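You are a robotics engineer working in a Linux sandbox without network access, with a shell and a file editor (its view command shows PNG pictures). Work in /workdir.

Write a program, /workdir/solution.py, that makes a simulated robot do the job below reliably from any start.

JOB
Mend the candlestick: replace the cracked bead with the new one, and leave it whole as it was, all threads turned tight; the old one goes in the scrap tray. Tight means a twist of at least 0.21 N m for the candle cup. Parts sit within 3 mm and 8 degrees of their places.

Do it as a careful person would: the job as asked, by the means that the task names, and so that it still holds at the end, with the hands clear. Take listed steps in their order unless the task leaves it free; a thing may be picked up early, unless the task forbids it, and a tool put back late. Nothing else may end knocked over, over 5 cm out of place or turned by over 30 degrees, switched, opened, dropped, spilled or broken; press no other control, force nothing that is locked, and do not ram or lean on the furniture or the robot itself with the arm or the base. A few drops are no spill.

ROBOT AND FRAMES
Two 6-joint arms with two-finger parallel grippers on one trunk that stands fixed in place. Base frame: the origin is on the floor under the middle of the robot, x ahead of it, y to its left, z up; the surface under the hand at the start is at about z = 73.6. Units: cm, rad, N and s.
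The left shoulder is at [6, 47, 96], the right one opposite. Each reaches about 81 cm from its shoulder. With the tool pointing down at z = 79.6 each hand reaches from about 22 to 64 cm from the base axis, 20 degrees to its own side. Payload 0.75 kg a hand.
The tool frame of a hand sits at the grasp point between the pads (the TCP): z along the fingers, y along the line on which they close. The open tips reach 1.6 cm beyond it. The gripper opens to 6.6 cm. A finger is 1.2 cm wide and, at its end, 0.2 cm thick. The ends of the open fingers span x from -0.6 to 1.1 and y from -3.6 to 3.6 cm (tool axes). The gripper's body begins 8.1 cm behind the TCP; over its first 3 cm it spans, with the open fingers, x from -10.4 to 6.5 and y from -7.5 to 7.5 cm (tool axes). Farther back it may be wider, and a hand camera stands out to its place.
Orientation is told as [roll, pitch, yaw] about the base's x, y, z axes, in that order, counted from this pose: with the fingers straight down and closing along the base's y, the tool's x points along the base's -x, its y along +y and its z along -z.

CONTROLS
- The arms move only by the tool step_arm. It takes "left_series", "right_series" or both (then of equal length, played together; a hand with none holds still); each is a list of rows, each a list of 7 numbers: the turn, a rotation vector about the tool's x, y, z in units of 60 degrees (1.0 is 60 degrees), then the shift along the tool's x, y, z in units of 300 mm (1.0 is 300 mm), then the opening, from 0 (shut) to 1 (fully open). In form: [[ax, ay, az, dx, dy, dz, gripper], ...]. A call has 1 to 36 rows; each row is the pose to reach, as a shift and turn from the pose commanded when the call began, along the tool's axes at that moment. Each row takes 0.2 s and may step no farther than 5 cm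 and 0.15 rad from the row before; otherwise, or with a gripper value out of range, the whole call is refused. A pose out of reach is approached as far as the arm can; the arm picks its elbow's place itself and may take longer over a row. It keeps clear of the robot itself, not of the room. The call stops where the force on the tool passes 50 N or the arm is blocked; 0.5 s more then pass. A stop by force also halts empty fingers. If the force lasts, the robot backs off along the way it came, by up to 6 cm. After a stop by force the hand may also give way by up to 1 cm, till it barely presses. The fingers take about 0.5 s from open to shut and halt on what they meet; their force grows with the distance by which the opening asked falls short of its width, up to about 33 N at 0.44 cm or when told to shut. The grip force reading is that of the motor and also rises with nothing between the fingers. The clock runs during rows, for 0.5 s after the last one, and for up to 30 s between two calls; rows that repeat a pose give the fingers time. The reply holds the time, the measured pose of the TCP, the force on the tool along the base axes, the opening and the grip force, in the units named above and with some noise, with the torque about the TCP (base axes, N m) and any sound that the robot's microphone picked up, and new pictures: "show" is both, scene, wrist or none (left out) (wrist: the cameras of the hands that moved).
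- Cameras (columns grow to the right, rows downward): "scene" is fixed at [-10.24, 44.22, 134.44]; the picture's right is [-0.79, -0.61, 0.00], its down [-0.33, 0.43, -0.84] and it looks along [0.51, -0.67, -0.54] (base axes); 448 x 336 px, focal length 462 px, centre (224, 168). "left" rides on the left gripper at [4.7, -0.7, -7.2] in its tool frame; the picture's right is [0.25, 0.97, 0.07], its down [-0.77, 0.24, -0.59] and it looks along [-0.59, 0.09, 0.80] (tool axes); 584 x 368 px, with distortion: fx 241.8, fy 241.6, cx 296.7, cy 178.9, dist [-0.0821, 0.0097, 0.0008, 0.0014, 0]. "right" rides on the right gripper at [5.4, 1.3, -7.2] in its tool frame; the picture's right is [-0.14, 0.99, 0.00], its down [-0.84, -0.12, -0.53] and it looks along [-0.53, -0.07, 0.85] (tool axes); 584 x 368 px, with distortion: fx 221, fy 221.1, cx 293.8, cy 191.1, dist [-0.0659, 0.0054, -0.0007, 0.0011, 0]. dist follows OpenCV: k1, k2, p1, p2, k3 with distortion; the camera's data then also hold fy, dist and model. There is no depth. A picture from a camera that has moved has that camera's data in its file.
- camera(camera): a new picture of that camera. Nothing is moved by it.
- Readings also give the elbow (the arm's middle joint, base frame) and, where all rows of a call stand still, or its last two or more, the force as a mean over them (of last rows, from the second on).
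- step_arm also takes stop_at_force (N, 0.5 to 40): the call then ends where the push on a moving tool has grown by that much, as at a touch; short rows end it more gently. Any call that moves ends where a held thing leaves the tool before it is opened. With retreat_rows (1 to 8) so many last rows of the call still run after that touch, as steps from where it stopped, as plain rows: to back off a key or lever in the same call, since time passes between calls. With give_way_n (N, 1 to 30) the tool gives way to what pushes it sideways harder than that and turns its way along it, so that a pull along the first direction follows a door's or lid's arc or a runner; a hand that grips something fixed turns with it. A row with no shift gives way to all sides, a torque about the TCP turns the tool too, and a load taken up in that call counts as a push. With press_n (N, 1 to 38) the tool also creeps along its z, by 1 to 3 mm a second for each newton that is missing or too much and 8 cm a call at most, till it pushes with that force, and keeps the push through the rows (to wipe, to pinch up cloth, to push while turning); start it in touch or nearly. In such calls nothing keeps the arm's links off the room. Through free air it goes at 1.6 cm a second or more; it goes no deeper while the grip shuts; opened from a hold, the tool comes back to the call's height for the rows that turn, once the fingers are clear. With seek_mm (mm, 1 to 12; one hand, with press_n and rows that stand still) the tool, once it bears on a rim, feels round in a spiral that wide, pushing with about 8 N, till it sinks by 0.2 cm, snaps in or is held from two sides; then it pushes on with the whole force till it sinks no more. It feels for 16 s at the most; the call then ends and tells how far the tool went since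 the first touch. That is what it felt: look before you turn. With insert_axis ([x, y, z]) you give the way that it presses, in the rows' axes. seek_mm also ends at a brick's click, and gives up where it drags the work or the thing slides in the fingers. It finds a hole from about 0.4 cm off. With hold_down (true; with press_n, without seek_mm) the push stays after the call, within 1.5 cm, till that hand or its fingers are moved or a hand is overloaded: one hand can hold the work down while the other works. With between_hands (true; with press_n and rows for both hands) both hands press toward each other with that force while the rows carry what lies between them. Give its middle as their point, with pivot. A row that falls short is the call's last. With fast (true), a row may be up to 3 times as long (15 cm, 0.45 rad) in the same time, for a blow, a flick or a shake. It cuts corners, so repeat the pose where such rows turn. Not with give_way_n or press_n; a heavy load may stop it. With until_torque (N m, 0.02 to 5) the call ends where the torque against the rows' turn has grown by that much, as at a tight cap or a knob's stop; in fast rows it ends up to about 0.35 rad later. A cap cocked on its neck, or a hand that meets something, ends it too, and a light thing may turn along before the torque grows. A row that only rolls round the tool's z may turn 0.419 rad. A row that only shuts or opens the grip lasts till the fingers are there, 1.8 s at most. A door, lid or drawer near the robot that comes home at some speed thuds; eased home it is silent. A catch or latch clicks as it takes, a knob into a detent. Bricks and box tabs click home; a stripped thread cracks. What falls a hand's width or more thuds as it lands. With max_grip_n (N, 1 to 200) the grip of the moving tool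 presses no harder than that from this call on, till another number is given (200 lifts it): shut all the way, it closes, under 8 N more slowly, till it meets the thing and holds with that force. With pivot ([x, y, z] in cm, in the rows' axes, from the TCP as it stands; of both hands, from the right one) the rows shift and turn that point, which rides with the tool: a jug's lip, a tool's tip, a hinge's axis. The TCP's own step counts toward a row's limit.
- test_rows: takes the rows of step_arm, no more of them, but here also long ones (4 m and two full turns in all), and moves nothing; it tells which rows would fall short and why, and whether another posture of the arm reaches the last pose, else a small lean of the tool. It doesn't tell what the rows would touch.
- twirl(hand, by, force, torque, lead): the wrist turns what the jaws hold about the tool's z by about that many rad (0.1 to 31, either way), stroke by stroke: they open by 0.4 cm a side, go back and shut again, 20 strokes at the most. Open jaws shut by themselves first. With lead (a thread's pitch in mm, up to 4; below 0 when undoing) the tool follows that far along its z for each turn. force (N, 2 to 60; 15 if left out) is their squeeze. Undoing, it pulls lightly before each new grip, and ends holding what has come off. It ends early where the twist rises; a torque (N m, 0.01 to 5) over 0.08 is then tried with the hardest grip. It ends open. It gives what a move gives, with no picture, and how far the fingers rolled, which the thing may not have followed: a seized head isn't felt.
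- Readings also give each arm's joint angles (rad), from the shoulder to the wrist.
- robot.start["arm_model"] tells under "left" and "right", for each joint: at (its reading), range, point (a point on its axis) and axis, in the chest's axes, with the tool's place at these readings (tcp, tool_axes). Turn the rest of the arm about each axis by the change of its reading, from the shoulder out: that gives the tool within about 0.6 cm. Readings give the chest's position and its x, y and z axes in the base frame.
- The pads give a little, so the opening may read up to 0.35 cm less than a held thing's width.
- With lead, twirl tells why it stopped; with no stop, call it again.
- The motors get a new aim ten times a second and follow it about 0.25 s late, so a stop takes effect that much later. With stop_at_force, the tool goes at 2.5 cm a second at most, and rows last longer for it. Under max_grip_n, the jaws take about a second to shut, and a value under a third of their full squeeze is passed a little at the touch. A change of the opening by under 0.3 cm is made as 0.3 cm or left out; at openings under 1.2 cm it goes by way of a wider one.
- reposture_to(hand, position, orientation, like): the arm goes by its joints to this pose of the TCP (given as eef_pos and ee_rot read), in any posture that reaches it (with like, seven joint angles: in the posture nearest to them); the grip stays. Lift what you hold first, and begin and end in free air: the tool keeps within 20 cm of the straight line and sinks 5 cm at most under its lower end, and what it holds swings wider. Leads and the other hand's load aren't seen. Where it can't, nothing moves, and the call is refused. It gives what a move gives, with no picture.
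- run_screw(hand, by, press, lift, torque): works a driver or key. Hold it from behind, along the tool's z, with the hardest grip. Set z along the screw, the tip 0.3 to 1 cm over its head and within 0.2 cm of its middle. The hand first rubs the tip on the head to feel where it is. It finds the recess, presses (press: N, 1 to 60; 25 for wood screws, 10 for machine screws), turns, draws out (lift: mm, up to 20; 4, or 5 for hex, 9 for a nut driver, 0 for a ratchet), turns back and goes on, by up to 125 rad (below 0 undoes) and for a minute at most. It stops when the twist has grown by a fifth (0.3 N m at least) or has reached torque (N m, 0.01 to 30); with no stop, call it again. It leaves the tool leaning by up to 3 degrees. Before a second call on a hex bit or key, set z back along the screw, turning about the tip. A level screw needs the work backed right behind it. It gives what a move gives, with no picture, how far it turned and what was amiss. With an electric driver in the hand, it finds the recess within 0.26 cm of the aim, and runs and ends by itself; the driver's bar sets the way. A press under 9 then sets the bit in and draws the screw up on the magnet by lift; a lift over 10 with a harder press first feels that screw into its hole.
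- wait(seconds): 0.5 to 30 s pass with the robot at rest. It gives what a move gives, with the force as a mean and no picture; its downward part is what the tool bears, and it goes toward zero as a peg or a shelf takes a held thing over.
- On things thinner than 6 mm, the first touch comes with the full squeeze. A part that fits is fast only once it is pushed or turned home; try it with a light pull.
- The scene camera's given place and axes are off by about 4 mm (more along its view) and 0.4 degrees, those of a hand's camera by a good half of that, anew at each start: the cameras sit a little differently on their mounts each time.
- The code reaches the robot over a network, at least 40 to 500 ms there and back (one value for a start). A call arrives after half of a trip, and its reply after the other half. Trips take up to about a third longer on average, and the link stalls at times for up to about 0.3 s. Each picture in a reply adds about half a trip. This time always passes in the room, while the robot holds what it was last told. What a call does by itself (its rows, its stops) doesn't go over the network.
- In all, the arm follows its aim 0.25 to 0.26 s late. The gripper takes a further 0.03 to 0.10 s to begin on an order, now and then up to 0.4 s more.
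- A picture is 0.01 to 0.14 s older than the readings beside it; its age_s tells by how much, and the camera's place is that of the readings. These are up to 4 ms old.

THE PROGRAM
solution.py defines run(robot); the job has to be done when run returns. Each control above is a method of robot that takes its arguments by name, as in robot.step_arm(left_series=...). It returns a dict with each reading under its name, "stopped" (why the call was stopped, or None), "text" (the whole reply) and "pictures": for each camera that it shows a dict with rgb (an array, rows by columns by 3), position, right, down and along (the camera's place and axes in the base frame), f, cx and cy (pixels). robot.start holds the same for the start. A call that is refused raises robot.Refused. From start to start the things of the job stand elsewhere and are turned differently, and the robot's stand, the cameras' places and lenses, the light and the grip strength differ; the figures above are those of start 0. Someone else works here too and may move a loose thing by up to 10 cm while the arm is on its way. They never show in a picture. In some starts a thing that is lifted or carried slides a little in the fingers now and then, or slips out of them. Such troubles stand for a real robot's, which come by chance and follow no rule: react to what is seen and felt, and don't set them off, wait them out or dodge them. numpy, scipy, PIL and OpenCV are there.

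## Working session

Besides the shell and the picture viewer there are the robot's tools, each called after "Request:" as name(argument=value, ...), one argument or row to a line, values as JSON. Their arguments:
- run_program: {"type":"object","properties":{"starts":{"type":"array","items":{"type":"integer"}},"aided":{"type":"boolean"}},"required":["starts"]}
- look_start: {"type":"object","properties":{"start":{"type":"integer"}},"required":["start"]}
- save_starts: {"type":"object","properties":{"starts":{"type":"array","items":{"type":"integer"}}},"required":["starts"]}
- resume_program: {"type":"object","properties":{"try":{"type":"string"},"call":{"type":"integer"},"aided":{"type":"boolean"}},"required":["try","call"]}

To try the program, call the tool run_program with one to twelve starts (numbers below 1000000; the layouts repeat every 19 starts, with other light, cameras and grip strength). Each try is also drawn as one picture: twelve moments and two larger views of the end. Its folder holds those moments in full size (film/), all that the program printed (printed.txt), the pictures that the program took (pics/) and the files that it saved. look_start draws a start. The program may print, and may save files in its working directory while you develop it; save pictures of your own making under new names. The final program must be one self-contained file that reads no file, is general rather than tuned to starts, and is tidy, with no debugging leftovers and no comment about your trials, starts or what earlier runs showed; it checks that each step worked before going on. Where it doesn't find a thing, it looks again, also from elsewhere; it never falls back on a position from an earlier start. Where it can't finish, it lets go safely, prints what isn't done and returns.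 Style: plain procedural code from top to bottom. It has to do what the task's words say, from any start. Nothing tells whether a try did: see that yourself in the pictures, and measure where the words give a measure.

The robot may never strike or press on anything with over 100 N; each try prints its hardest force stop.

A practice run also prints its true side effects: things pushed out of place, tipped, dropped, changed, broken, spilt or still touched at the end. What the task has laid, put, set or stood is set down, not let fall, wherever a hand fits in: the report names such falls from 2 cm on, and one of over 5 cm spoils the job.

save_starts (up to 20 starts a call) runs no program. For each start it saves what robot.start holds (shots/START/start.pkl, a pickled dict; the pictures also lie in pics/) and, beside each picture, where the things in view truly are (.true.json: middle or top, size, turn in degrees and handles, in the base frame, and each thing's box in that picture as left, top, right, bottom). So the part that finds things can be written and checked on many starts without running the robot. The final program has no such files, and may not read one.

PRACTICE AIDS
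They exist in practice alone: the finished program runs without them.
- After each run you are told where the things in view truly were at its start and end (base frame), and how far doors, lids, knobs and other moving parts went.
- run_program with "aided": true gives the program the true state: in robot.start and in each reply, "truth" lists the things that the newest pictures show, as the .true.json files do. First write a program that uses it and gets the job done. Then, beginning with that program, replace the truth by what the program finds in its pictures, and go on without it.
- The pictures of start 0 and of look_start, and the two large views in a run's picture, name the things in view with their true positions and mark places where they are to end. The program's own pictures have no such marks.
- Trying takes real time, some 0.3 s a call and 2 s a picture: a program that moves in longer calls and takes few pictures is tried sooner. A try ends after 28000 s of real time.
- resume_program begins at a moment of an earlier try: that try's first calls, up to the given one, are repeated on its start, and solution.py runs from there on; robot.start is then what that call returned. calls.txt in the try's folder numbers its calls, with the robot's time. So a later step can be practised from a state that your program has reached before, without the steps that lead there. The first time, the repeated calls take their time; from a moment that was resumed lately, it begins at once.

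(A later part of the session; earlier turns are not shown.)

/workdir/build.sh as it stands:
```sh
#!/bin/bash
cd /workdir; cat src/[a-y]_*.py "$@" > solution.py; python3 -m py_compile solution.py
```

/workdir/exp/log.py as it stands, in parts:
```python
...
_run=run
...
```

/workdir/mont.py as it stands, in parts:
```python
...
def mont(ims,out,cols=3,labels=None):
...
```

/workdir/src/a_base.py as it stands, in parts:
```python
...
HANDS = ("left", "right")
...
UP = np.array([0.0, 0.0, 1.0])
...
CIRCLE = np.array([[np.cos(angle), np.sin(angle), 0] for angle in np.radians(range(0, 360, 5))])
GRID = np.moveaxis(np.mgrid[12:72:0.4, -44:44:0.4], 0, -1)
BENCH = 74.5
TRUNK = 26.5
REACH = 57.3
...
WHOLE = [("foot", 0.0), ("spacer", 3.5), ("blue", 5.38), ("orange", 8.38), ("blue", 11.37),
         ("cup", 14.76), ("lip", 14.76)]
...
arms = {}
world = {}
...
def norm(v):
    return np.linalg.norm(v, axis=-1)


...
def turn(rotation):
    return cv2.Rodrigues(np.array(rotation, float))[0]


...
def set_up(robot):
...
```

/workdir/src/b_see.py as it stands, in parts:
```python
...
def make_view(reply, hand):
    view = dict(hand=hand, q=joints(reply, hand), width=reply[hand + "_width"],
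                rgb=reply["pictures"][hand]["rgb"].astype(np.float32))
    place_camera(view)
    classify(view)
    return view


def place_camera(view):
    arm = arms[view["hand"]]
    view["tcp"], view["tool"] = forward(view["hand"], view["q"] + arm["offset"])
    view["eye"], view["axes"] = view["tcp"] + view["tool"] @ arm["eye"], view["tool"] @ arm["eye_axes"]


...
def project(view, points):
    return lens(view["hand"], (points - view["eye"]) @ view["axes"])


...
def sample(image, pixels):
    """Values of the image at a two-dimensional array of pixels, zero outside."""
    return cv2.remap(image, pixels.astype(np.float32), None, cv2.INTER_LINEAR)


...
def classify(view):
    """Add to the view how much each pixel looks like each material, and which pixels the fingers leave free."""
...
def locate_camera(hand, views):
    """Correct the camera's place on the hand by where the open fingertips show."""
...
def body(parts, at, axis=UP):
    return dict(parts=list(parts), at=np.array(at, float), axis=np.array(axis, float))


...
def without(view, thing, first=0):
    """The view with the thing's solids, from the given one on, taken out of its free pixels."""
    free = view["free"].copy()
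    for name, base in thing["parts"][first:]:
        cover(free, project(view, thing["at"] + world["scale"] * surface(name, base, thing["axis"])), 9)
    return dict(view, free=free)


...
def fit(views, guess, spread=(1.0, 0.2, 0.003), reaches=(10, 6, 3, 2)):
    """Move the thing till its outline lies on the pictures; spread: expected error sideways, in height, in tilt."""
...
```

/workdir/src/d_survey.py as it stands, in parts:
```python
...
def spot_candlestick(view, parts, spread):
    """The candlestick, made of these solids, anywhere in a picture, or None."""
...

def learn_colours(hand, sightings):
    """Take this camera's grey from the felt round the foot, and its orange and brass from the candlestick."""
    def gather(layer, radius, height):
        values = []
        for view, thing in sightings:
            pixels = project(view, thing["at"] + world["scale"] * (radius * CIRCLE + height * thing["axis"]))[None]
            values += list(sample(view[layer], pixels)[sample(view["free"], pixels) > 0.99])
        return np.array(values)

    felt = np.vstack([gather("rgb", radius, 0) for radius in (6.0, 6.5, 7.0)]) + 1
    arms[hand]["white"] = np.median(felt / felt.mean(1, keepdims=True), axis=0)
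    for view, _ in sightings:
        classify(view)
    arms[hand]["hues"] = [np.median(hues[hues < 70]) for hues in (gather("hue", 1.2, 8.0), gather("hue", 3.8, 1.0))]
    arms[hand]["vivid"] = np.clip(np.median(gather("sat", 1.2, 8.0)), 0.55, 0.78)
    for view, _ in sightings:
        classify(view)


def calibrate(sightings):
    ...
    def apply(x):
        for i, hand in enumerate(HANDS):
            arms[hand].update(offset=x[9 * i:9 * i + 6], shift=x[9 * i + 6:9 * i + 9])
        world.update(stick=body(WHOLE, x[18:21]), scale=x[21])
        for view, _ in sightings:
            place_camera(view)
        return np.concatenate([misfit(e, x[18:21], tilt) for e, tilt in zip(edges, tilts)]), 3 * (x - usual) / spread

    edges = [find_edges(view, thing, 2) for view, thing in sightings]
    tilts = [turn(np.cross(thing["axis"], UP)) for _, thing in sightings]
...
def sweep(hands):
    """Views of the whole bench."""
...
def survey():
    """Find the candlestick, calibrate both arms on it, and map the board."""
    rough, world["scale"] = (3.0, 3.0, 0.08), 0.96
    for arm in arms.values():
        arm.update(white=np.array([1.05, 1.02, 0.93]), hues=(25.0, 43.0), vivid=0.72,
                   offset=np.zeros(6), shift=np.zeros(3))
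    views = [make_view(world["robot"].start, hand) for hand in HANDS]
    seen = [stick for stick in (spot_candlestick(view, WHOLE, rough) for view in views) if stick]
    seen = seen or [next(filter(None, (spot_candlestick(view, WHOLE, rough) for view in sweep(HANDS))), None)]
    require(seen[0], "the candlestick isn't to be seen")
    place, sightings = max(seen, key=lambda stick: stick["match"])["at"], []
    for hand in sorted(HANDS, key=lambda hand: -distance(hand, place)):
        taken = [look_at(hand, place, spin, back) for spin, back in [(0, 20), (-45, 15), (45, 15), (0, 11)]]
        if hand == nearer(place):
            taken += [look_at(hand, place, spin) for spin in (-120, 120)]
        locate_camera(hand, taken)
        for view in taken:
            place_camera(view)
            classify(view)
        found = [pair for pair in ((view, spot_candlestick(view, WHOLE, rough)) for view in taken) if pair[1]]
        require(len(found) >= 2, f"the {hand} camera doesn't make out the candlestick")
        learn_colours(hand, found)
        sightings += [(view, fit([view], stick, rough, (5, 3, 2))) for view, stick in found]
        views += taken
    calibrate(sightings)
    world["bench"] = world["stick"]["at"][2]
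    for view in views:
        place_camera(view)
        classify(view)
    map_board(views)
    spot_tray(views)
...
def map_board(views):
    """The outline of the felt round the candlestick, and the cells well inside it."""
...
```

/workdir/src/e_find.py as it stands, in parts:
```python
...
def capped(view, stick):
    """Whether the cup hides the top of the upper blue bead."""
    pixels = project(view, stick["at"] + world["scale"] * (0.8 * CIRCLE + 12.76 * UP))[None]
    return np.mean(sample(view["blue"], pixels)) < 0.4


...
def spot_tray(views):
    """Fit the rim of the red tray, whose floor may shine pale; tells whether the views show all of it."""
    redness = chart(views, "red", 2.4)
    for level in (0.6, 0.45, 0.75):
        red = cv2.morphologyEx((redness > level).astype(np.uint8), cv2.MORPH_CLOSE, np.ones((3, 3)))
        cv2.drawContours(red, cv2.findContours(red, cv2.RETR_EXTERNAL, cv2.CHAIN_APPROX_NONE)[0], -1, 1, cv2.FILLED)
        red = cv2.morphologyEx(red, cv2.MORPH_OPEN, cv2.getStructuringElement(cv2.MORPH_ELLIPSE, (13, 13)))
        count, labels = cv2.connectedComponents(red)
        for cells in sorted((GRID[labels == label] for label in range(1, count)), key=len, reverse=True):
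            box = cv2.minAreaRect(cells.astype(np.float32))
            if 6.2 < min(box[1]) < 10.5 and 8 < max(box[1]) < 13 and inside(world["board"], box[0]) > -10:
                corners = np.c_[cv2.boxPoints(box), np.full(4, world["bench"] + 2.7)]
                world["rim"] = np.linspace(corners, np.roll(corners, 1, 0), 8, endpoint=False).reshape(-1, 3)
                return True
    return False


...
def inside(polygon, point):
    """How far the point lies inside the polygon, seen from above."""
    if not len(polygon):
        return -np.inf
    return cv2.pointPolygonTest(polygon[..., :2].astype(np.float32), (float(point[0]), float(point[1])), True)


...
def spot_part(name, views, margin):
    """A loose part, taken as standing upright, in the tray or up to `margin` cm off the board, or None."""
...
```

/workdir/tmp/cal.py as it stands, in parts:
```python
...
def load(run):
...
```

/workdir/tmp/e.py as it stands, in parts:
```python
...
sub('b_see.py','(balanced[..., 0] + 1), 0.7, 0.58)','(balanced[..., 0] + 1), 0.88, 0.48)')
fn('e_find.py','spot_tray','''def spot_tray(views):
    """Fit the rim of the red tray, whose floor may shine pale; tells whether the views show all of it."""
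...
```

```bash
cd /workdir && ls runs/033_start2010 runs/033_start2010/pics | head -60; head -20 runs/033_start2010/calls.txt; cat mont.py; python3 - <<'E'
import glob,cv2
from mont import mont
f=sorted(glob.glob('runs/033_start2010/pics/*.png'))
f=[x for x in f if 'scene' not in x][:6]
mont([cv2.imread(x) for x in f],'tmp/o.png',3,[x.split('/')[-1] for x in f])
E
```

```text
runs/033_start2010:
calls.txt
film
film.png
pics
printed.txt
solution.py

runs/033_start2010/pics:
000_left.json
000_left.png
000_right.json
000_right.png
000_scene.json
000_scene.png
004_left.json
004_left.png
007_left.json
007_left.png
010_left.json
010_left.png
012_left.json
012_left.png
016_left.json
016_left.png
018_left.json
018_left.png
022_left.json
022_left.png
024_left.json
024_left.png
028_left.json
028_left.png
030_left.json
030_left.png
034_left.json
034_left.png
036_left.json
036_left.png
040_left.json
040_left.png
042_left.json
042_left.png
046_left.json
046_left.png
048_left.json
048_left.png
052_left.json
052_left.png
054_left.json
054_left.png
057_left.json
057_left.png
059_left.json
059_left.png
062_left.json
062_left.png
064_left.json
064_left.png
067_left.json
1 5.1 s step_arm
2 8.3 s step_arm
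3 9.1 s step_arm
4 12.6 s step_arm
5 13.4 s step_arm
6 19.5 s step_arm
7 20.3 s step_arm
8 24.0 s step_arm
9 24.9 s step_arm
10 33.5 s step_arm
11 34.3 s step_arm
12 37.8 s step_arm
13 38.6 s step_arm
14 44.5 s step_arm
15 45.3 s step_arm
16 48.8 s step_arm
17 49.6 s step_arm
18 58.3 s step_arm
19 59.1 s step_arm
20 62.6 s step_arm
import sys,cv2,numpy as np
def mont(ims,out,cols=3,labels=None):
    h=max(i.shape[0] for i in ims); w=max(i.shape[1] for i in ims)
    rows=(len(ims)+cols-1)//cols
    M=np.zeros((rows*h,cols*w,3),np.uint8)
    for k,i in enumerate(ims):
        i=np.ascontiguousarray(i)
        if labels: cv2.putText(i,str(labels[k]),(4,16),0,0.5,(0,255,255),1)
        M[k//cols*h:k//cols*h+i.shape[0],k%cols*w:k%cols*w+i.shape[1]]=i
    cv2.imwrite(out,M)
if __name__=='__main__':
    fs=sys.argv[2:]
    mont([cv2.imread(f) for f in fs],'/workdir/tmp/m.png',int(sys.argv[1]),[f.split('/')[-1][:-4] for f in fs])
```

View /workdir/tmp/o.png

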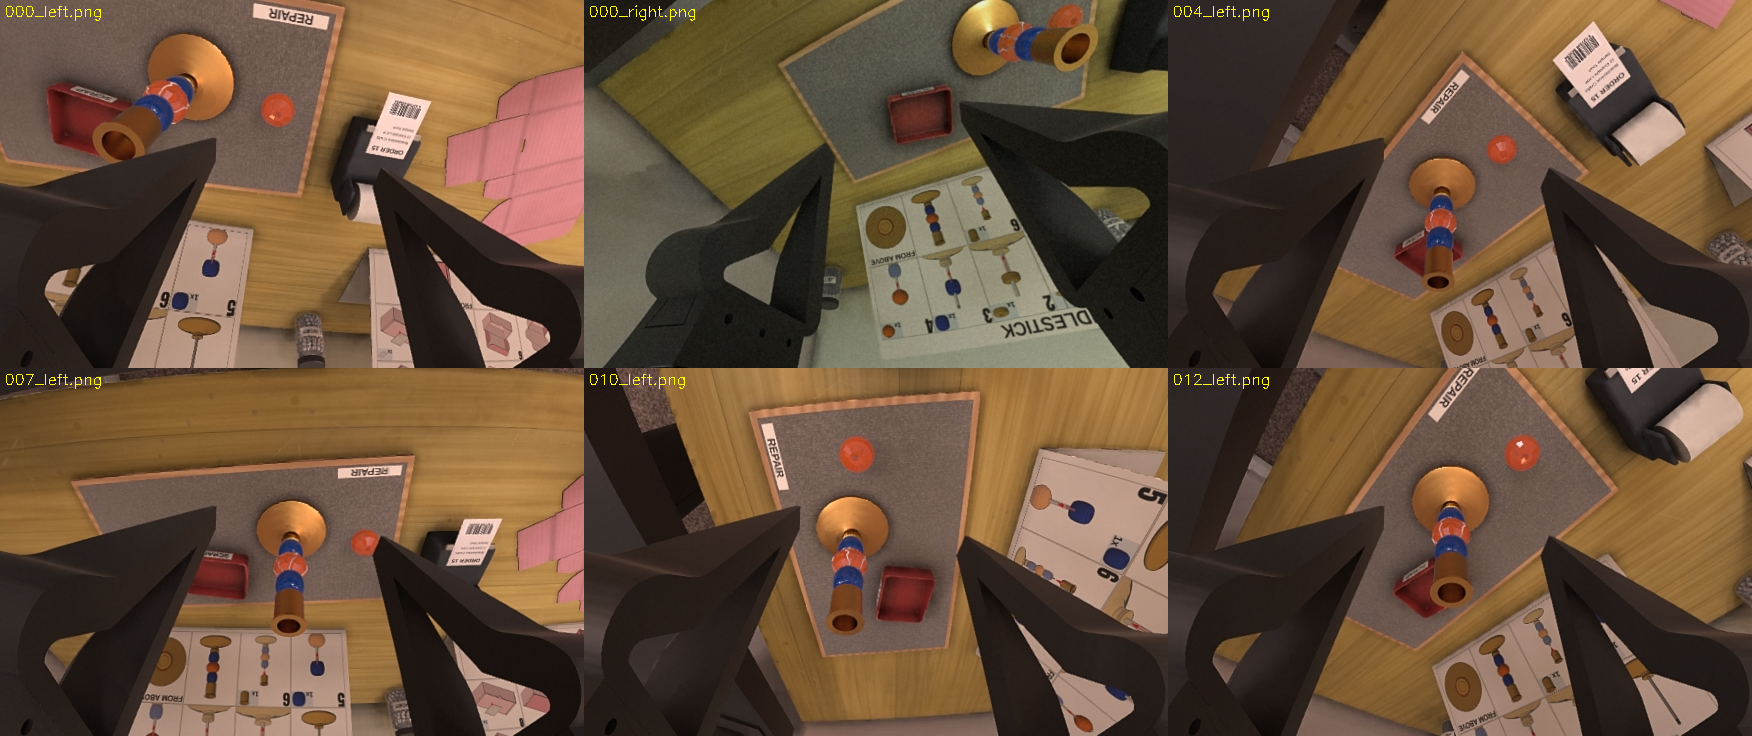

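```bash
cd /workdir && ls -t tmp/*.py | head -20; grep -l shots tmp/*.py; ls shots | wc -l; df -h . | tail -1
```

```text
tmp/sv3.py
tmp/sv2.py
tmp/sh2.py
tmp/sh.py
tmp/v.py
tmp/e.py
tmp/sp.py
tmp/pu.py
tmp/at.py
tmp/a.py
tmp/tq.py
tmp/tp.py
tmp/st.py
tmp/pl.py
tmp/c.py
tmp/b.py
tmp/ep.py
tmp/t.py
tmp/sl.py
tmp/tw.py
tmp/col.py
tmp/fing.py
tmp/pe.py
tmp/plan.py
tmp/rat.py
tmp/sh.py
tmp/sh2.py
tmp/t1.py
tmp/tr.py
180
/dev/vda        252G   13G   69G  16% /
```

Request:
save_starts(
  starts=[2010,2004,1160,1161,1162,1163,1164,1165,1166,1167,1168,1169,1170,1171,1172,1173,1174,1175,1176,1177],
)

```text
shots/2010: start.pkl, pics/000_scene.true.json, pics/000_right.true.json, pics/000_left.true.json
shots/2004: start.pkl, pics/000_scene.true.json, pics/000_right.true.json, pics/000_left.true.json
shots/1160: start.pkl, pics/000_scene.true.json, pics/000_right.true.json, pics/000_left.true.json
shots/1161: start.pkl, pics/000_scene.true.json, pics/000_right.true.json, pics/000_left.true.json
shots/1162: start.pkl, pics/000_scene.true.json, pics/000_right.true.json, pics/000_left.true.json
shots/1163: start.pkl, pics/000_scene.true.json, pics/000_right.true.json, pics/000_left.true.json
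shots/1164: start.pkl, pics/000_scene.true.json, pics/000_right.true.json, pics/000_left.true.json
shots/1165: start.pkl, pics/000_scene.true.json, pics/000_right.true.json, pics/000_left.true.json
shots/1166: start.pkl, pics/000_scene.true.json, pics/000_right.true.json, pics/000_left.true.json
shots/1167: start.pkl, pics/000_scene.true.json, pics/000_right.true.json, pics/000_left.true.json
shots/1168: start.pkl, pics/000_scene.true.json, pics/000_right.true.json, pics/000_left.true.json
shots/1169: start.pkl, pics/000_scene.true.json, pics/000_right.true.json, pics/000_left.true.json
shots/1170: start.pkl, pics/000_scene.true.json, pics/000_right.true.json, pics/000_left.true.json
shots/1171: start.pkl, pics/000_scene.true.json, pics/000_right.true.json, pics/000_left.true.json
shots/1172: start.pkl, pics/000_scene.true.json, pics/000_right.true.json, pics/000_left.true.json
shots/1173: start.pkl, pics/000_scene.true.json, pics/000_right.true.json, pics/000_left.true.json
shots/1174: start.pkl, pics/000_scene.true.json, pics/000_right.true.json, pics/000_left.true.json
shots/1175: start.pkl, pics/000_scene.true.json, pics/000_right.true.json, pics/000_left.true.json
shots/1176: start.pkl, pics/000_scene.true.json, pics/000_right.true.json, pics/000_left.true.json
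shots/1177: start.pkl, pics/000_scene.true.json, pics/000_right.true.json, pics/000_left.true.json
```

```bash
cd /workdir && cat tmp/sh.py; echo ----; cat tmp/sh2.py; ls tmp/*.pkl tmp/*.txt 2>/dev/null
```

```text
from lib import *
import json,types
R=[]
for s in range(int(sys.argv[1]),int(sys.argv[2])):
    st=pickle.load(open(f'shots/{s}/start.pkl','rb'));set_up(types.SimpleNamespace(start=st))
    T={}
    for c in('scene','left','right'):
        for t in json.load(open(f'shots/{s}/pics/000_{c}.true.json'))['things']: T[t['name']]=t
    f=T['candlestick foot'];base=np.r_[f['centre'][:2],f['foot_top_z'][0]];sc=(T['candle cup']['centre'][2]-base[2])/14.76
    assert abs((T['cracked bead']['centre'][2]-base[2])/sc-8.38)<.3
    for arm in arms.values(): arm.update(white=np.array([1.05, 1.02, 0.93]), hues=(25.0, 43.0), vivid=0.72,offset=np.zeros(6), shift=np.zeros(3))
    for h in HANDS:
        world.update(scale=.96,bench=BENCH,rim=np.zeros((0,3)),loose={})
        v=make_view(st,h)
        vis=lambda p,r:sample(v['free'],project(v,p+r*CIRCLE)[None]).mean()
        if min(vis(base,6),vis(base+9*UP,3),vis(base+14*UP,3))<.9: continue
        locate_camera(h,[v]);place_camera(v);classify(v)
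        k=spot_candlestick(v,WHOLE,(3,3,.08))
        if not k: print(s,h,'NO STICK');continue
        learn_colours(h,[(v,k)]);world['scale']=sc;m0=k['match'];k=fit([v],k,(3,3,.08),(5,3,2))
        Q=turn(np.cross(k['axis'],UP));v['eye']=base+Q@(v['eye']-k['at']);v['axes']=Q@v['axes']
        world.update(stick=body(WHOLE,base),bench=base[2]);map_board([v])
        v2=without(v,world['stick'],1);vis=lambda p,r:sample(v2['free'],project(v,p+r*CIRCLE)[None]).mean()
        tr=np.array(T['scrap tray'].get('centre',[0,0,0])) if 'scrap tray' in T else np.zeros(3);tray=np.nan;bead=np.nan
        if vis(tr,8)>.97: tray=norm((world['rim'].mean(0)-tr)[:2]) if spot_tray([v]) else 99
        nb=np.array(T['new bead']['centre']) if 'new bead' in T else np.zeros(3)
        if vis(nb,3.5)>.97:
            b=spot_part('new bead',[v],25);bead=b['match'] if b and norm(b['at']-nb)<3 else 0
        r=[m0,k['match'],k['matches'][0],*k['matches'][3:],*arms[h]['hues'],arms[h]['vivid'],tray,bead,len(world['room']),capped(v,world['stick'])];R.append(r)
        if m0<.55 or k['match']<.72 or tray>2.5 or bead<.6 or k['matches'][4]<.45 or not r[-1] or r[8]-r[7]<9: print(s,h,np.array(r))
R=np.array(R,float);print(len(R),np.sum(~np.isnan(R),0))
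for p in(0,2,50,98,100):print(np.nanpercentile(R,p,axis=0))
----
from lib import *
import json
R=[]
for s in range(1000,1160):
    st=pickle.load(open(f'shots/{s}/start.pkl','rb'))
    h='left' if s%19 in(1,6,9,16) else 'right'
    T={}
    for t in json.load(open(f'shots/{s}/pics/000_{h}.true.json'))['things']:
        if 'box' in t:T[t['name']]=t
    rgb=st['pictures'][h]['rgb'].astype(np.float32);hsv=cv2.cvtColor(cv2.GaussianBlur(rgb,(0,0),.8)/np.float32([1.05,1.02,.93]),cv2.COLOR_RGB2HSV);hsv[...,0]=(hsv[...,0]+60)%360-60
    def box(n,f,sel=lambda p:p[:,1]>.3):
        if n not in T: return [np.nan]*3
        l,t,r,b=T[n]['box'];w,hh=(r-l)*(1-f)/2,(b-t)*(1-f)/2;p=hsv[max(int(t+hh),0):int(b-hh),max(int(l+w),0):int(r-w)].reshape(-1,3);p=p[sel(p)&(p[:,2]>45)]
        return np.median(p,0) if len(p)>15 else [np.nan]*3
    o=box('new bead',.5,lambda p:(p[:,1]>.42)&(p[:,0]<50))
    if np.isnan(o[0]):o=box('cracked bead',.8,lambda p:(p[:,1]>.5)&(p[:,0]<36))
    g=rgb.mean(2);noise=np.median(np.abs(g-cv2.medianBlur(g,3)).ravel()[::7]+np.abs(g-cv2.blur(g,(3,3))).ravel()[::7]);sharp=np.percentile(np.abs(cv2.Laplacian(cv2.GaussianBlur(g,(0,0),.7),-1)),99.5)/g.mean()
    R.append([s,*o,*box('candlestick foot',.7,lambda p:(p[:,1]>.3)&(p[:,0]<70)&(p[:,0]>28)),*box('large blue bead',1,lambda p:(p[:,1]>.25)&(p[:,0]>180)),np.percentile(g,75),noise,sharp,*(rgb.mean((0,1))/g.mean())[[0,2]]])
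R=np.array(R)
for i,n in enumerate('oh os ov bh bs bv uh us uv bright noise sharp r b'.split(),1):
    k=[j for j in np.argsort(R[:,i]) if not np.isnan(R[j,i])]
    print(n,len(k),*['%d:%.2f'%(R[j,0],R[j,i]) for j in k[:3]],'.. %.2f ..'%R[k[len(k)//2],i],*['%d:%.2f'%(R[j,0],R[j,i]) for j in k[-3:]])
tmp/cals.pkl
tmp/ep.pkl
tmp/o1.txt
tmp/o2.txt
tmp/tray.pkl
```

```bash
cd /workdir && cat > tmp/sh3.py <<'E'
from lib import *
import json,types,os
R=[];V=[]
S=sorted(int(s) for s in os.listdir('shots'))
for s in S[int(sys.argv[1])::2]:
    st=pickle.load(open(f'shots/{s}/start.pkl','rb'));set_up(types.SimpleNamespace(start=st))
    T={}
    for c in('scene','left','right'):
        for t in json.load(open(f'shots/{s}/pics/000_{c}.true.json'))['things']: T[t['name']]=t
    f=T['candlestick foot'];base=np.r_[f['centre'][:2],f['foot_top_z'][0]]
    for h in HANDS:
        arm=arms[h];arm.update(white=np.array([1.05, 1.02, 0.93]), hues=(25.0, 43.0), vivid=0.72,offset=np.zeros(6), shift=np.zeros(3))
        world.update(scale=.96,bench=BENCH,rim=np.zeros((0,3)),loose={})
        v=make_view(st,h)
        vis=lambda p,r:sample(v['free'],project(v,p+r*CIRCLE)[None]).mean()
        if min(vis(base,6),vis(base+9*UP,3))<.7: continue
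        fing=v['rgb'][cv2.dilate(v['free'],np.ones((25,25)))<.5];fing=fing[fing.mean(1)<np.percentile(fing.mean(1),75)]+1;fw=np.median(fing/fing.mean(1,keepdims=True),0)
        k=spot_candlestick(v,WHOLE,(3,3,.08));m0=k['match'] if k else 0
        if not k:
            arm.update(white=fw);classify(v);k=spot_candlestick(v,WHOLE,(3,3,.08));print(s,h,'NO STICK',fw,k and k['match'])
            if not k:
                arm.update(hues=(15,33));classify(v);k=spot_candlestick(v,WHOLE,(3,3,.08));print('  ',k and k['match'])
            if not k: continue
        learn_colours(h,[(v,k)]);k=fit([v],k,(3,3,.08),(5,3,2))
        R.append([s,h=='left',m0,k['match'],*fw,*arm['white'],*arm['hues'],arm['vivid']])
pickle.dump(np.array(R),open('tmp/sh3_%s.pkl'%sys.argv[1],'wb'))
E
time (for i in 0 1; do python3 - $i < tmp/sh3.py & done; wait)
python3 - <<'E'
import pickle,numpy as np
np.set_printoptions(precision=2,suppress=True,linewidth=200)
R=np.vstack([pickle.load(open('/workdir/tmp/sh3_%d.pkl'%i,'rb')) for i in(0,1)])
print(len(R))
for p in(0,1,5,50,95,99,100):print(np.percentile(R,p,axis=0))
print(R[np.argsort(R[:,2])[:14]])
print((R[:,7:10]/R[:,4:7]).mean(0),(R[:,7:10]/R[:,4:7]).std(0)*100,R[:,7:10].std(0)*100)
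print(np.corrcoef(R[:,2:].T))
E
```

```text
2010 left NO STICK [1.24 0.95 0.81] 0.9147982062780269
209
[ 0.    0.    0.    0.67  0.97  0.94  0.68  0.98  0.94  0.74  9.68 32.56  0.55]
[ 1.08  0.    0.67  0.78  1.    0.95  0.8   1.    0.96  0.82 13.71 33.02  0.55]
[12.4   0.    0.77  0.82  1.04  0.97  0.82  1.03  0.97  0.84 15.71 34.99  0.57]
[1079.      1.      0.9     0.92    1.1     1.01    0.88    1.09    1.02    0.9    24.5    41.95    0.69]
[1172.6     1.      0.96    0.96    1.17    1.06    0.94    1.14    1.06    0.95   31.56   48.16    0.78]
[1177.      1.      0.97    0.97    1.23    1.07    0.98    1.19    1.07    0.97   32.73   49.17    0.78]
[2010.      1.      0.97    0.97    1.33    1.07    0.98    1.26    1.07    0.99   33.97   55.3     0.78]
[[2010.      1.      0.      0.95    1.24    0.95    0.81    1.18    0.96    0.85   11.62   32.67    0.63]
 [1152.      0.      0.57    0.95    1.12    0.98    0.9     1.1     0.98    0.91   15.71   33.01    0.78]
 [1145.      1.      0.67    0.67    1.01    1.03    0.95    1.01    1.03    0.96   29.24   39.54    0.72]
 [1045.      1.      0.7     0.8     1.23    0.95    0.81    1.19    0.96    0.85   26.97   42.61    0.64]
 [1171.      1.      0.7     0.91    1.12    0.97    0.9     1.11    0.96    0.93   24.5    37.72    0.77]
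 [1065.      0.      0.71    0.85    1.12    0.97    0.9     1.13    0.97    0.9    14.63   42.52    0.76]
 [1017.      0.      0.72    0.82    1.11    0.97    0.92    1.13    0.97    0.9    21.41   35.97    0.63]
 [1153.      0.      0.73    0.94    1.14    0.99    0.88    1.11    0.99    0.9    17.09   33.19    0.74]
 [1102.      1.      0.74    0.76    1.09    1.04    0.87    1.06    1.04    0.89   23.92   42.45    0.71]
 [1173.      1.      0.75    0.88    1.11    1.01    0.88    1.1     1.      0.9    27.4    39.67    0.72]
 [1162.      1.      0.77    0.93    1.2     0.98    0.83    1.16    1.      0.85   27.93   37.74    0.76]
 [1083.      0.      0.78    0.84    1.09    0.99    0.92    1.09    1.      0.91   26.97   37.66    0.7 ]
 [1107.      1.      0.78    0.78    1.05    1.01    0.94    1.06    1.01    0.93   25.92   47.5     0.75]
 [1019.      1.      0.79    0.85    1.07    1.04    0.89    1.06    1.03    0.9    15.72   35.07    0.59]]
[0.99 1.   1.02] [1.91 0.89 2.55] [3.83 2.57 3.58]
[[ 1.    0.41 -0.21  0.24  0.08 -0.22  0.22  0.07  0.19  0.28  0.09]
 [ 0.41  1.    0.08 -0.07 -0.05  0.03 -0.05 -0.   -0.12 -0.04  0.07]
 [-0.21  0.08  1.   -0.48 -0.83  0.88 -0.4  -0.65 -0.09 -0.08 -0.03]
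 [ 0.24 -0.07 -0.48  1.   -0.08 -0.48  0.94 -0.16  0.05  0.15  0.05]
 [ 0.08 -0.05 -0.83 -0.08  1.   -0.69 -0.14  0.84  0.06 -0.    0.  ]
 [-0.22  0.03  0.88 -0.48 -0.69  1.   -0.42 -0.76 -0.11  0.   -0.06]
 [ 0.22 -0.05 -0.4   0.94 -0.14 -0.42  1.   -0.27  0.02  0.09  0.02]
 [ 0.07 -0.   -0.65 -0.16  0.84 -0.76 -0.27  1.    0.11 -0.06  0.03]
 [ 0.19 -0.12 -0.09  0.05  0.06 -0.11  0.02  0.11  1.    0.08  0.25]
 [ 0.28 -0.04 -0.08  0.15 -0.    0.    0.09 -0.06  0.08  1.   -0.05]
 [ 0.09  0.07 -0.03  0.05  0.   -0.06  0.02  0.03  0.25 -0.05  1.  ]]
real	0m17.033s
user	0m28.122s
sys	0m0.809s
```

```bash
cd /workdir && python3 - <<'E'
from tmp.ed import *
sub('d_survey.py','''def learn_colours(hand, sightings):''','''def first_sight(view):
    """The candlestick in a view of unknown colours, or None: the fingers give the grey, and several hues are tried."""
    fingers = view["rgb"][cv2.dilate(view["free"], np.ones((25, 25))) < 0.5] + 1
    arm, found = arms[view["hand"]], []
    for shift in (-7, 7, 0):
        arm.update(white=np.median(fingers / fingers.mean(1, keepdims=True), axis=0), hues=HUES + shift)
        classify(view)
        found.append(spot_candlestick(view, WHOLE, ROUGH))
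    return max(filter(None, found), key=lambda stick: stick["match"], default=None)


def learn_colours(hand, sightings):''')
sub('d_survey.py','''    rough, world["scale"] = (3.0, 3.0, 0.08), 0.96
    for arm in arms.values():
        arm.update(white=np.array([1.05, 1.02, 0.93]), hues=(25.0, 43.0), vivid=0.72,
                   offset=np.zeros(6), shift=np.zeros(3))
    views = [make_view(world["robot"].start, hand) for hand in HANDS]
    seen = [stick for stick in (spot_candlestick(view, WHOLE, rough) for view in views) if stick]
    seen = seen or [next(filter(None, (spot_candlestick(view, WHOLE, rough) for view in sweep(HANDS))), None)]
''','''    world["scale"] = 0.96
    for arm in arms.values():
        arm.update(white=np.ones(3), hues=HUES, vivid=0.68, offset=np.zeros(6), shift=np.zeros(3))
    views = [make_view(world["robot"].start, hand) for hand in HANDS]
    seen = list(filter(None, map(first_sight, views))) or [next(filter(None, map(first_sight, sweep(HANDS))), None)]
''')
sub('d_survey.py','''            place_camera(view)
            classify(view)
        found = [pair for pair in ((view, spot_candlestick(view, WHOLE, rough)) for view in taken) if pair[1]]
''','''            place_camera(view)
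        found = [(view, stick) for view, stick in zip(taken, map(first_sight, taken)) if stick]
''')
sub('d_survey.py','stick, rough, (5, 3, 2))','stick, ROUGH, (5, 3, 2))')
sub('a_base.py','''BENCH = 74.5
''','''HUES = np.array([24.0, 42.0])
ROUGH = (3.0, 3.0, 0.08)
BENCH = 74.5
''')
sub('e_find.py','''            if 6.2 < min(box[1]) < 10.5 and 8 < max(box[1]) < 13 and inside(world["board"], box[0]) > -10:
''','''            placed = inside(world["board"], box[0]) > -10 and norm(box[0] - world["stick"]["at"][:2]) > 6
            if placed and 6.2 < min(box[1]) < 10.5 and 8 < max(box[1]) < 13:
''')
E
cat > tmp/sh.py <<'E'
from lib import *
import json,types,os
R=[]
S=sorted(int(s) for s in os.listdir('shots') if int(s)>=int(sys.argv[2]))
for s in S[int(sys.argv[1])::2]:
    st=pickle.load(open(f'shots/{s}/start.pkl','rb'));set_up(types.SimpleNamespace(start=st))
    T={}
    for c in('scene','left','right'):
        for t in json.load(open(f'shots/{s}/pics/000_{c}.true.json'))['things']: T[t['name']]=t
    f=T['candlestick foot'];base=np.r_[f['centre'][:2],f['foot_top_z'][0]];sc=(T['candle cup']['centre'][2]-base[2])/14.76
    assert abs((T['cracked bead']['centre'][2]-base[2])/sc-8.38)<.3
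    for arm in arms.values(): arm.update(white=np.ones(3), hues=HUES, vivid=0.68,offset=np.zeros(6), shift=np.zeros(3))
    for h in HANDS:
        world.update(scale=.96,bench=BENCH,rim=np.zeros((0,3)),loose={})
        v=make_view(st,h)
        vis=lambda p,r:sample(v['free'],project(v,p+r*CIRCLE)[None]).mean()
        if min(vis(base,6),vis(base+9*UP,3),vis(base+14*UP,3)+.2)<.85: continue
        locate_camera(h,[v]);place_camera(v)
        k=first_sight(v)
        if not k: print(s,h,'NO STICK');continue
        learn_colours(h,[(v,k)]);world['scale']=sc;m0=k['match'];k=fit([v],k,(3,3,.08),(5,3,2))
        Q=turn(np.cross(k['axis'],UP));v['eye']=base+Q@(v['eye']-k['at']);v['axes']=Q@v['axes']
        world.update(stick=body(WHOLE,base),bench=base[2]);map_board([v])
        v2=without(v,world['stick'],1);vis=lambda p,r:sample(v2['free'],project(v,p+r*CIRCLE)[None]).mean()
        tr=np.array(T['scrap tray'].get('centre',[0,0,0])) if 'scrap tray' in T else np.zeros(3);tray=np.nan;bead=np.nan
        if vis(tr,8)>.97: tray=norm((world['rim'].mean(0)-tr)[:2]) if spot_tray([v]) else 99
        nb=np.array(T['new bead']['centre']) if 'new bead' in T else np.zeros(3)
        if vis(nb,3.5)>.97:
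            b=spot_part('new bead',[v],25);bead=b['match'] if b and norm(b['at']-nb)<3 else 0
        r=[m0,k['match'],k['matches'][0],*k['matches'][3:],*arms[h]['hues'],arms[h]['vivid'],tray,bead,len(world['room']),capped(v,world['stick'])];R.append(r+[s,h=='left',*arms[h]['white']])
        if m0<.65 or k['match']<.72 or tray>2.5 or bead<.6 or k['matches'][4]<.45 or not r[-1] or r[8]-r[7]<9: print(s,h,np.array(r))
R=np.array(R,float);print(len(R),np.sum(~np.isnan(R),0));pickle.dump(R,open('tmp/sh_%s.pkl'%sys.argv[1],'wb'))
for p in(0,2,50,98,100):print(np.nanpercentile(R[:,:14],p,axis=0))
E
time (for i in 0 1; do python3 - $i 0 < tmp/sh.py & done; wait)
```

```text
18 left [  0.95   0.92   0.97   0.82   0.85   0.71   0.95  29.34  37.14   0.7     nan   0.86 338.     1.  ]
1010 left [   0.94    0.94    0.98    0.71    0.92    0.95    0.94   28.58   37.42    0.67     nan    0.88 1088.      1.  ]
1046 left [  0.91   0.92   0.96   0.89   0.33   0.     0.9   23.11  47.38   0.58    nan   0.83 664.     1.  ]
1098 left [  0.96   0.96   0.98   0.89   0.91   0.95   0.89  27.55  33.93   0.66    nan   0.87 253.     1.  ]
1098 right [   0.93    0.93    0.97    0.86    0.78    0.84    0.87   30.76   36.31    0.65     nan     nan 1312.      1.  ]
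1112 right [   0.88    0.88    0.96    0.79    0.      0.      0.91   20.79   44.93    0.56     nan    0.85 1968.      1.  ]
1132 right [  0.92   0.92   0.96   0.86   0.82   0.9    0.69  25.91  34.31   0.67    nan   0.85 366.     1.  ]
1176 right [  0.86   0.87   0.97   0.86   0.86   0.9    0.39  31.19  39.94   0.71    nan    nan 811.     1.  ]
65 [65 65 65 65 65 65 65 65 65 65 20 35 65 65 65 65 65 65 65]
[ 0.77  0.76  0.86  0.71  0.    0.    0.   13.62 32.98  0.55  0.09  0.81  0.    1.  ]
[ 0.82  0.81  0.87  0.73  0.38  0.    0.   15.1  33.46  0.55  0.1   0.81 24.36  1.  ]
[  0.93   0.92   0.97   0.84   0.85   0.9    0.91  25.    41.55   0.69   0.89   0.86 509.     1.  ]
[   0.96    0.96    0.98    0.92    0.93    0.95    0.95   31.63   47.57    0.78    1.58    0.88 1882.04    1.  ]
[   0.96    0.96    0.98    0.93    0.94    0.95    0.95   32.39   48.34    0.78    1.63    0.88 2495.      1.  ]
11 right [  0.97   0.97   0.97   0.93   0.92   0.94   0.92  29.6   36.37   0.72    nan   0.86 611.     1.  ]
15 right [   0.86    0.85    0.88    0.86    0.88    0.6     0.84   27.89   36.36    0.77     nan     nan 1397.      1.  ]
1033 right [  0.91   0.91   0.97   0.79   0.85   0.7    0.92  29.19  36.32   0.72    nan    nan 661.     1.  ]
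1041 left [   0.9     0.9     0.97    0.67    0.8     0.64    0.93   30.75   39.21    0.6      nan    0.85 1100.      1.  ]
67 [67 67 67 67 67 67 67 67 67 67 13 37 67 67 67 67 67 67 67]
[ 0.8   0.8   0.88  0.53  0.67  0.    0.2   9.68 32.59  0.55  0.12  0.84  0.    1.  ]
[ 0.83  0.81  0.91  0.6   0.67  0.06  0.25 12.47 32.82  0.56  0.14  0.84 54.08  1.  ]
[  0.92   0.92   0.97   0.82   0.87   0.88   0.91  24.2   42.35   0.69   1.2    0.86 586.     1.  ]
[   0.97    0.96    0.98    0.92    0.93    0.95    0.95   32.68   48.53    0.78    1.6     0.88 1606.76    1.  ]
[   0.97    0.97    0.98    0.93    0.94    0.96    0.95   33.97   49.14    0.78    1.61    0.88 1854.      1.  ]
real	0m27.881s
user	0m49.329s
sys	0m1.383s
```

```bash
cd /workdir && for d in runs/02[23]_* runs/032_*; do s=${d##*start}; echo "$s L$((s%19)) $(grep 'plan (.*cracked' $d/notes.txt | sed -E 's/.*-> \(([^,]*),(l|r).*/\1\2/' | tr '\n' ' ')"; done | sort -t L -k2 -n; cat > exp/short.py <<'E'


class Enough(Exception): pass
_fetch=fetch
def fetch(*a):
    try: return _fetch(*a)
    except RuntimeError as e:
        if 'upright' in str(e): raise Enough()
        raise
def trial(robot):
    try: _run(robot)
    except Enough: print('cut short')
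E
./build.sh exp/log.py exp/short.py
```

```text
1121 L0 infl 0.83r 
114 L0 infl 0.52r 
115 L1 14.19l infr 
116 L2 infl 0.20r 
117 L3 
117 L3 infl 6.69r 
136 L3 infl 6.59r 
118 L4 infl 2.38r 
137 L4 infl 2.38r 
1031 L5 infl 0.52r 
1069 L5 infl 0.52r 
1107 L5 infl 0.50r 
119 L5 infl 0.47r 
120 L6 6.44l infr 
1033 L7 infl 0.34r 
1071 L7 infl 0.51r 
121 L7 infl 0.36r 
122 L8 15.12l infr 
141 L8 14.38l infr 
160 L8 14.84l infr 
1054 L9 infl infr 30.00r 2.38l 26.26r 31.11r 2.39l 27.37r 31.08r 
1092 L9 infl infr 28.27r 2.39l 24.43r 25.35r 
123 L9 infl infr 23.62r 
124 L10 infl 7.46r 
125 L11 infl 0.66r 
1152 L12 infl 0.22r 
126 L12 infl 0.20r infl 0.20r 
1134 L13 infl 0.36r 
127 L13 infl 0.36r 
128 L14 
129 L15 infl 0.46r 
130 L16 32.21l 2.23r 
1081 L17 infl 2.12r 
1138 L17 infl 1.76r 
131 L17 infl 2.09r 
132 L18 infl 0.30r 
```

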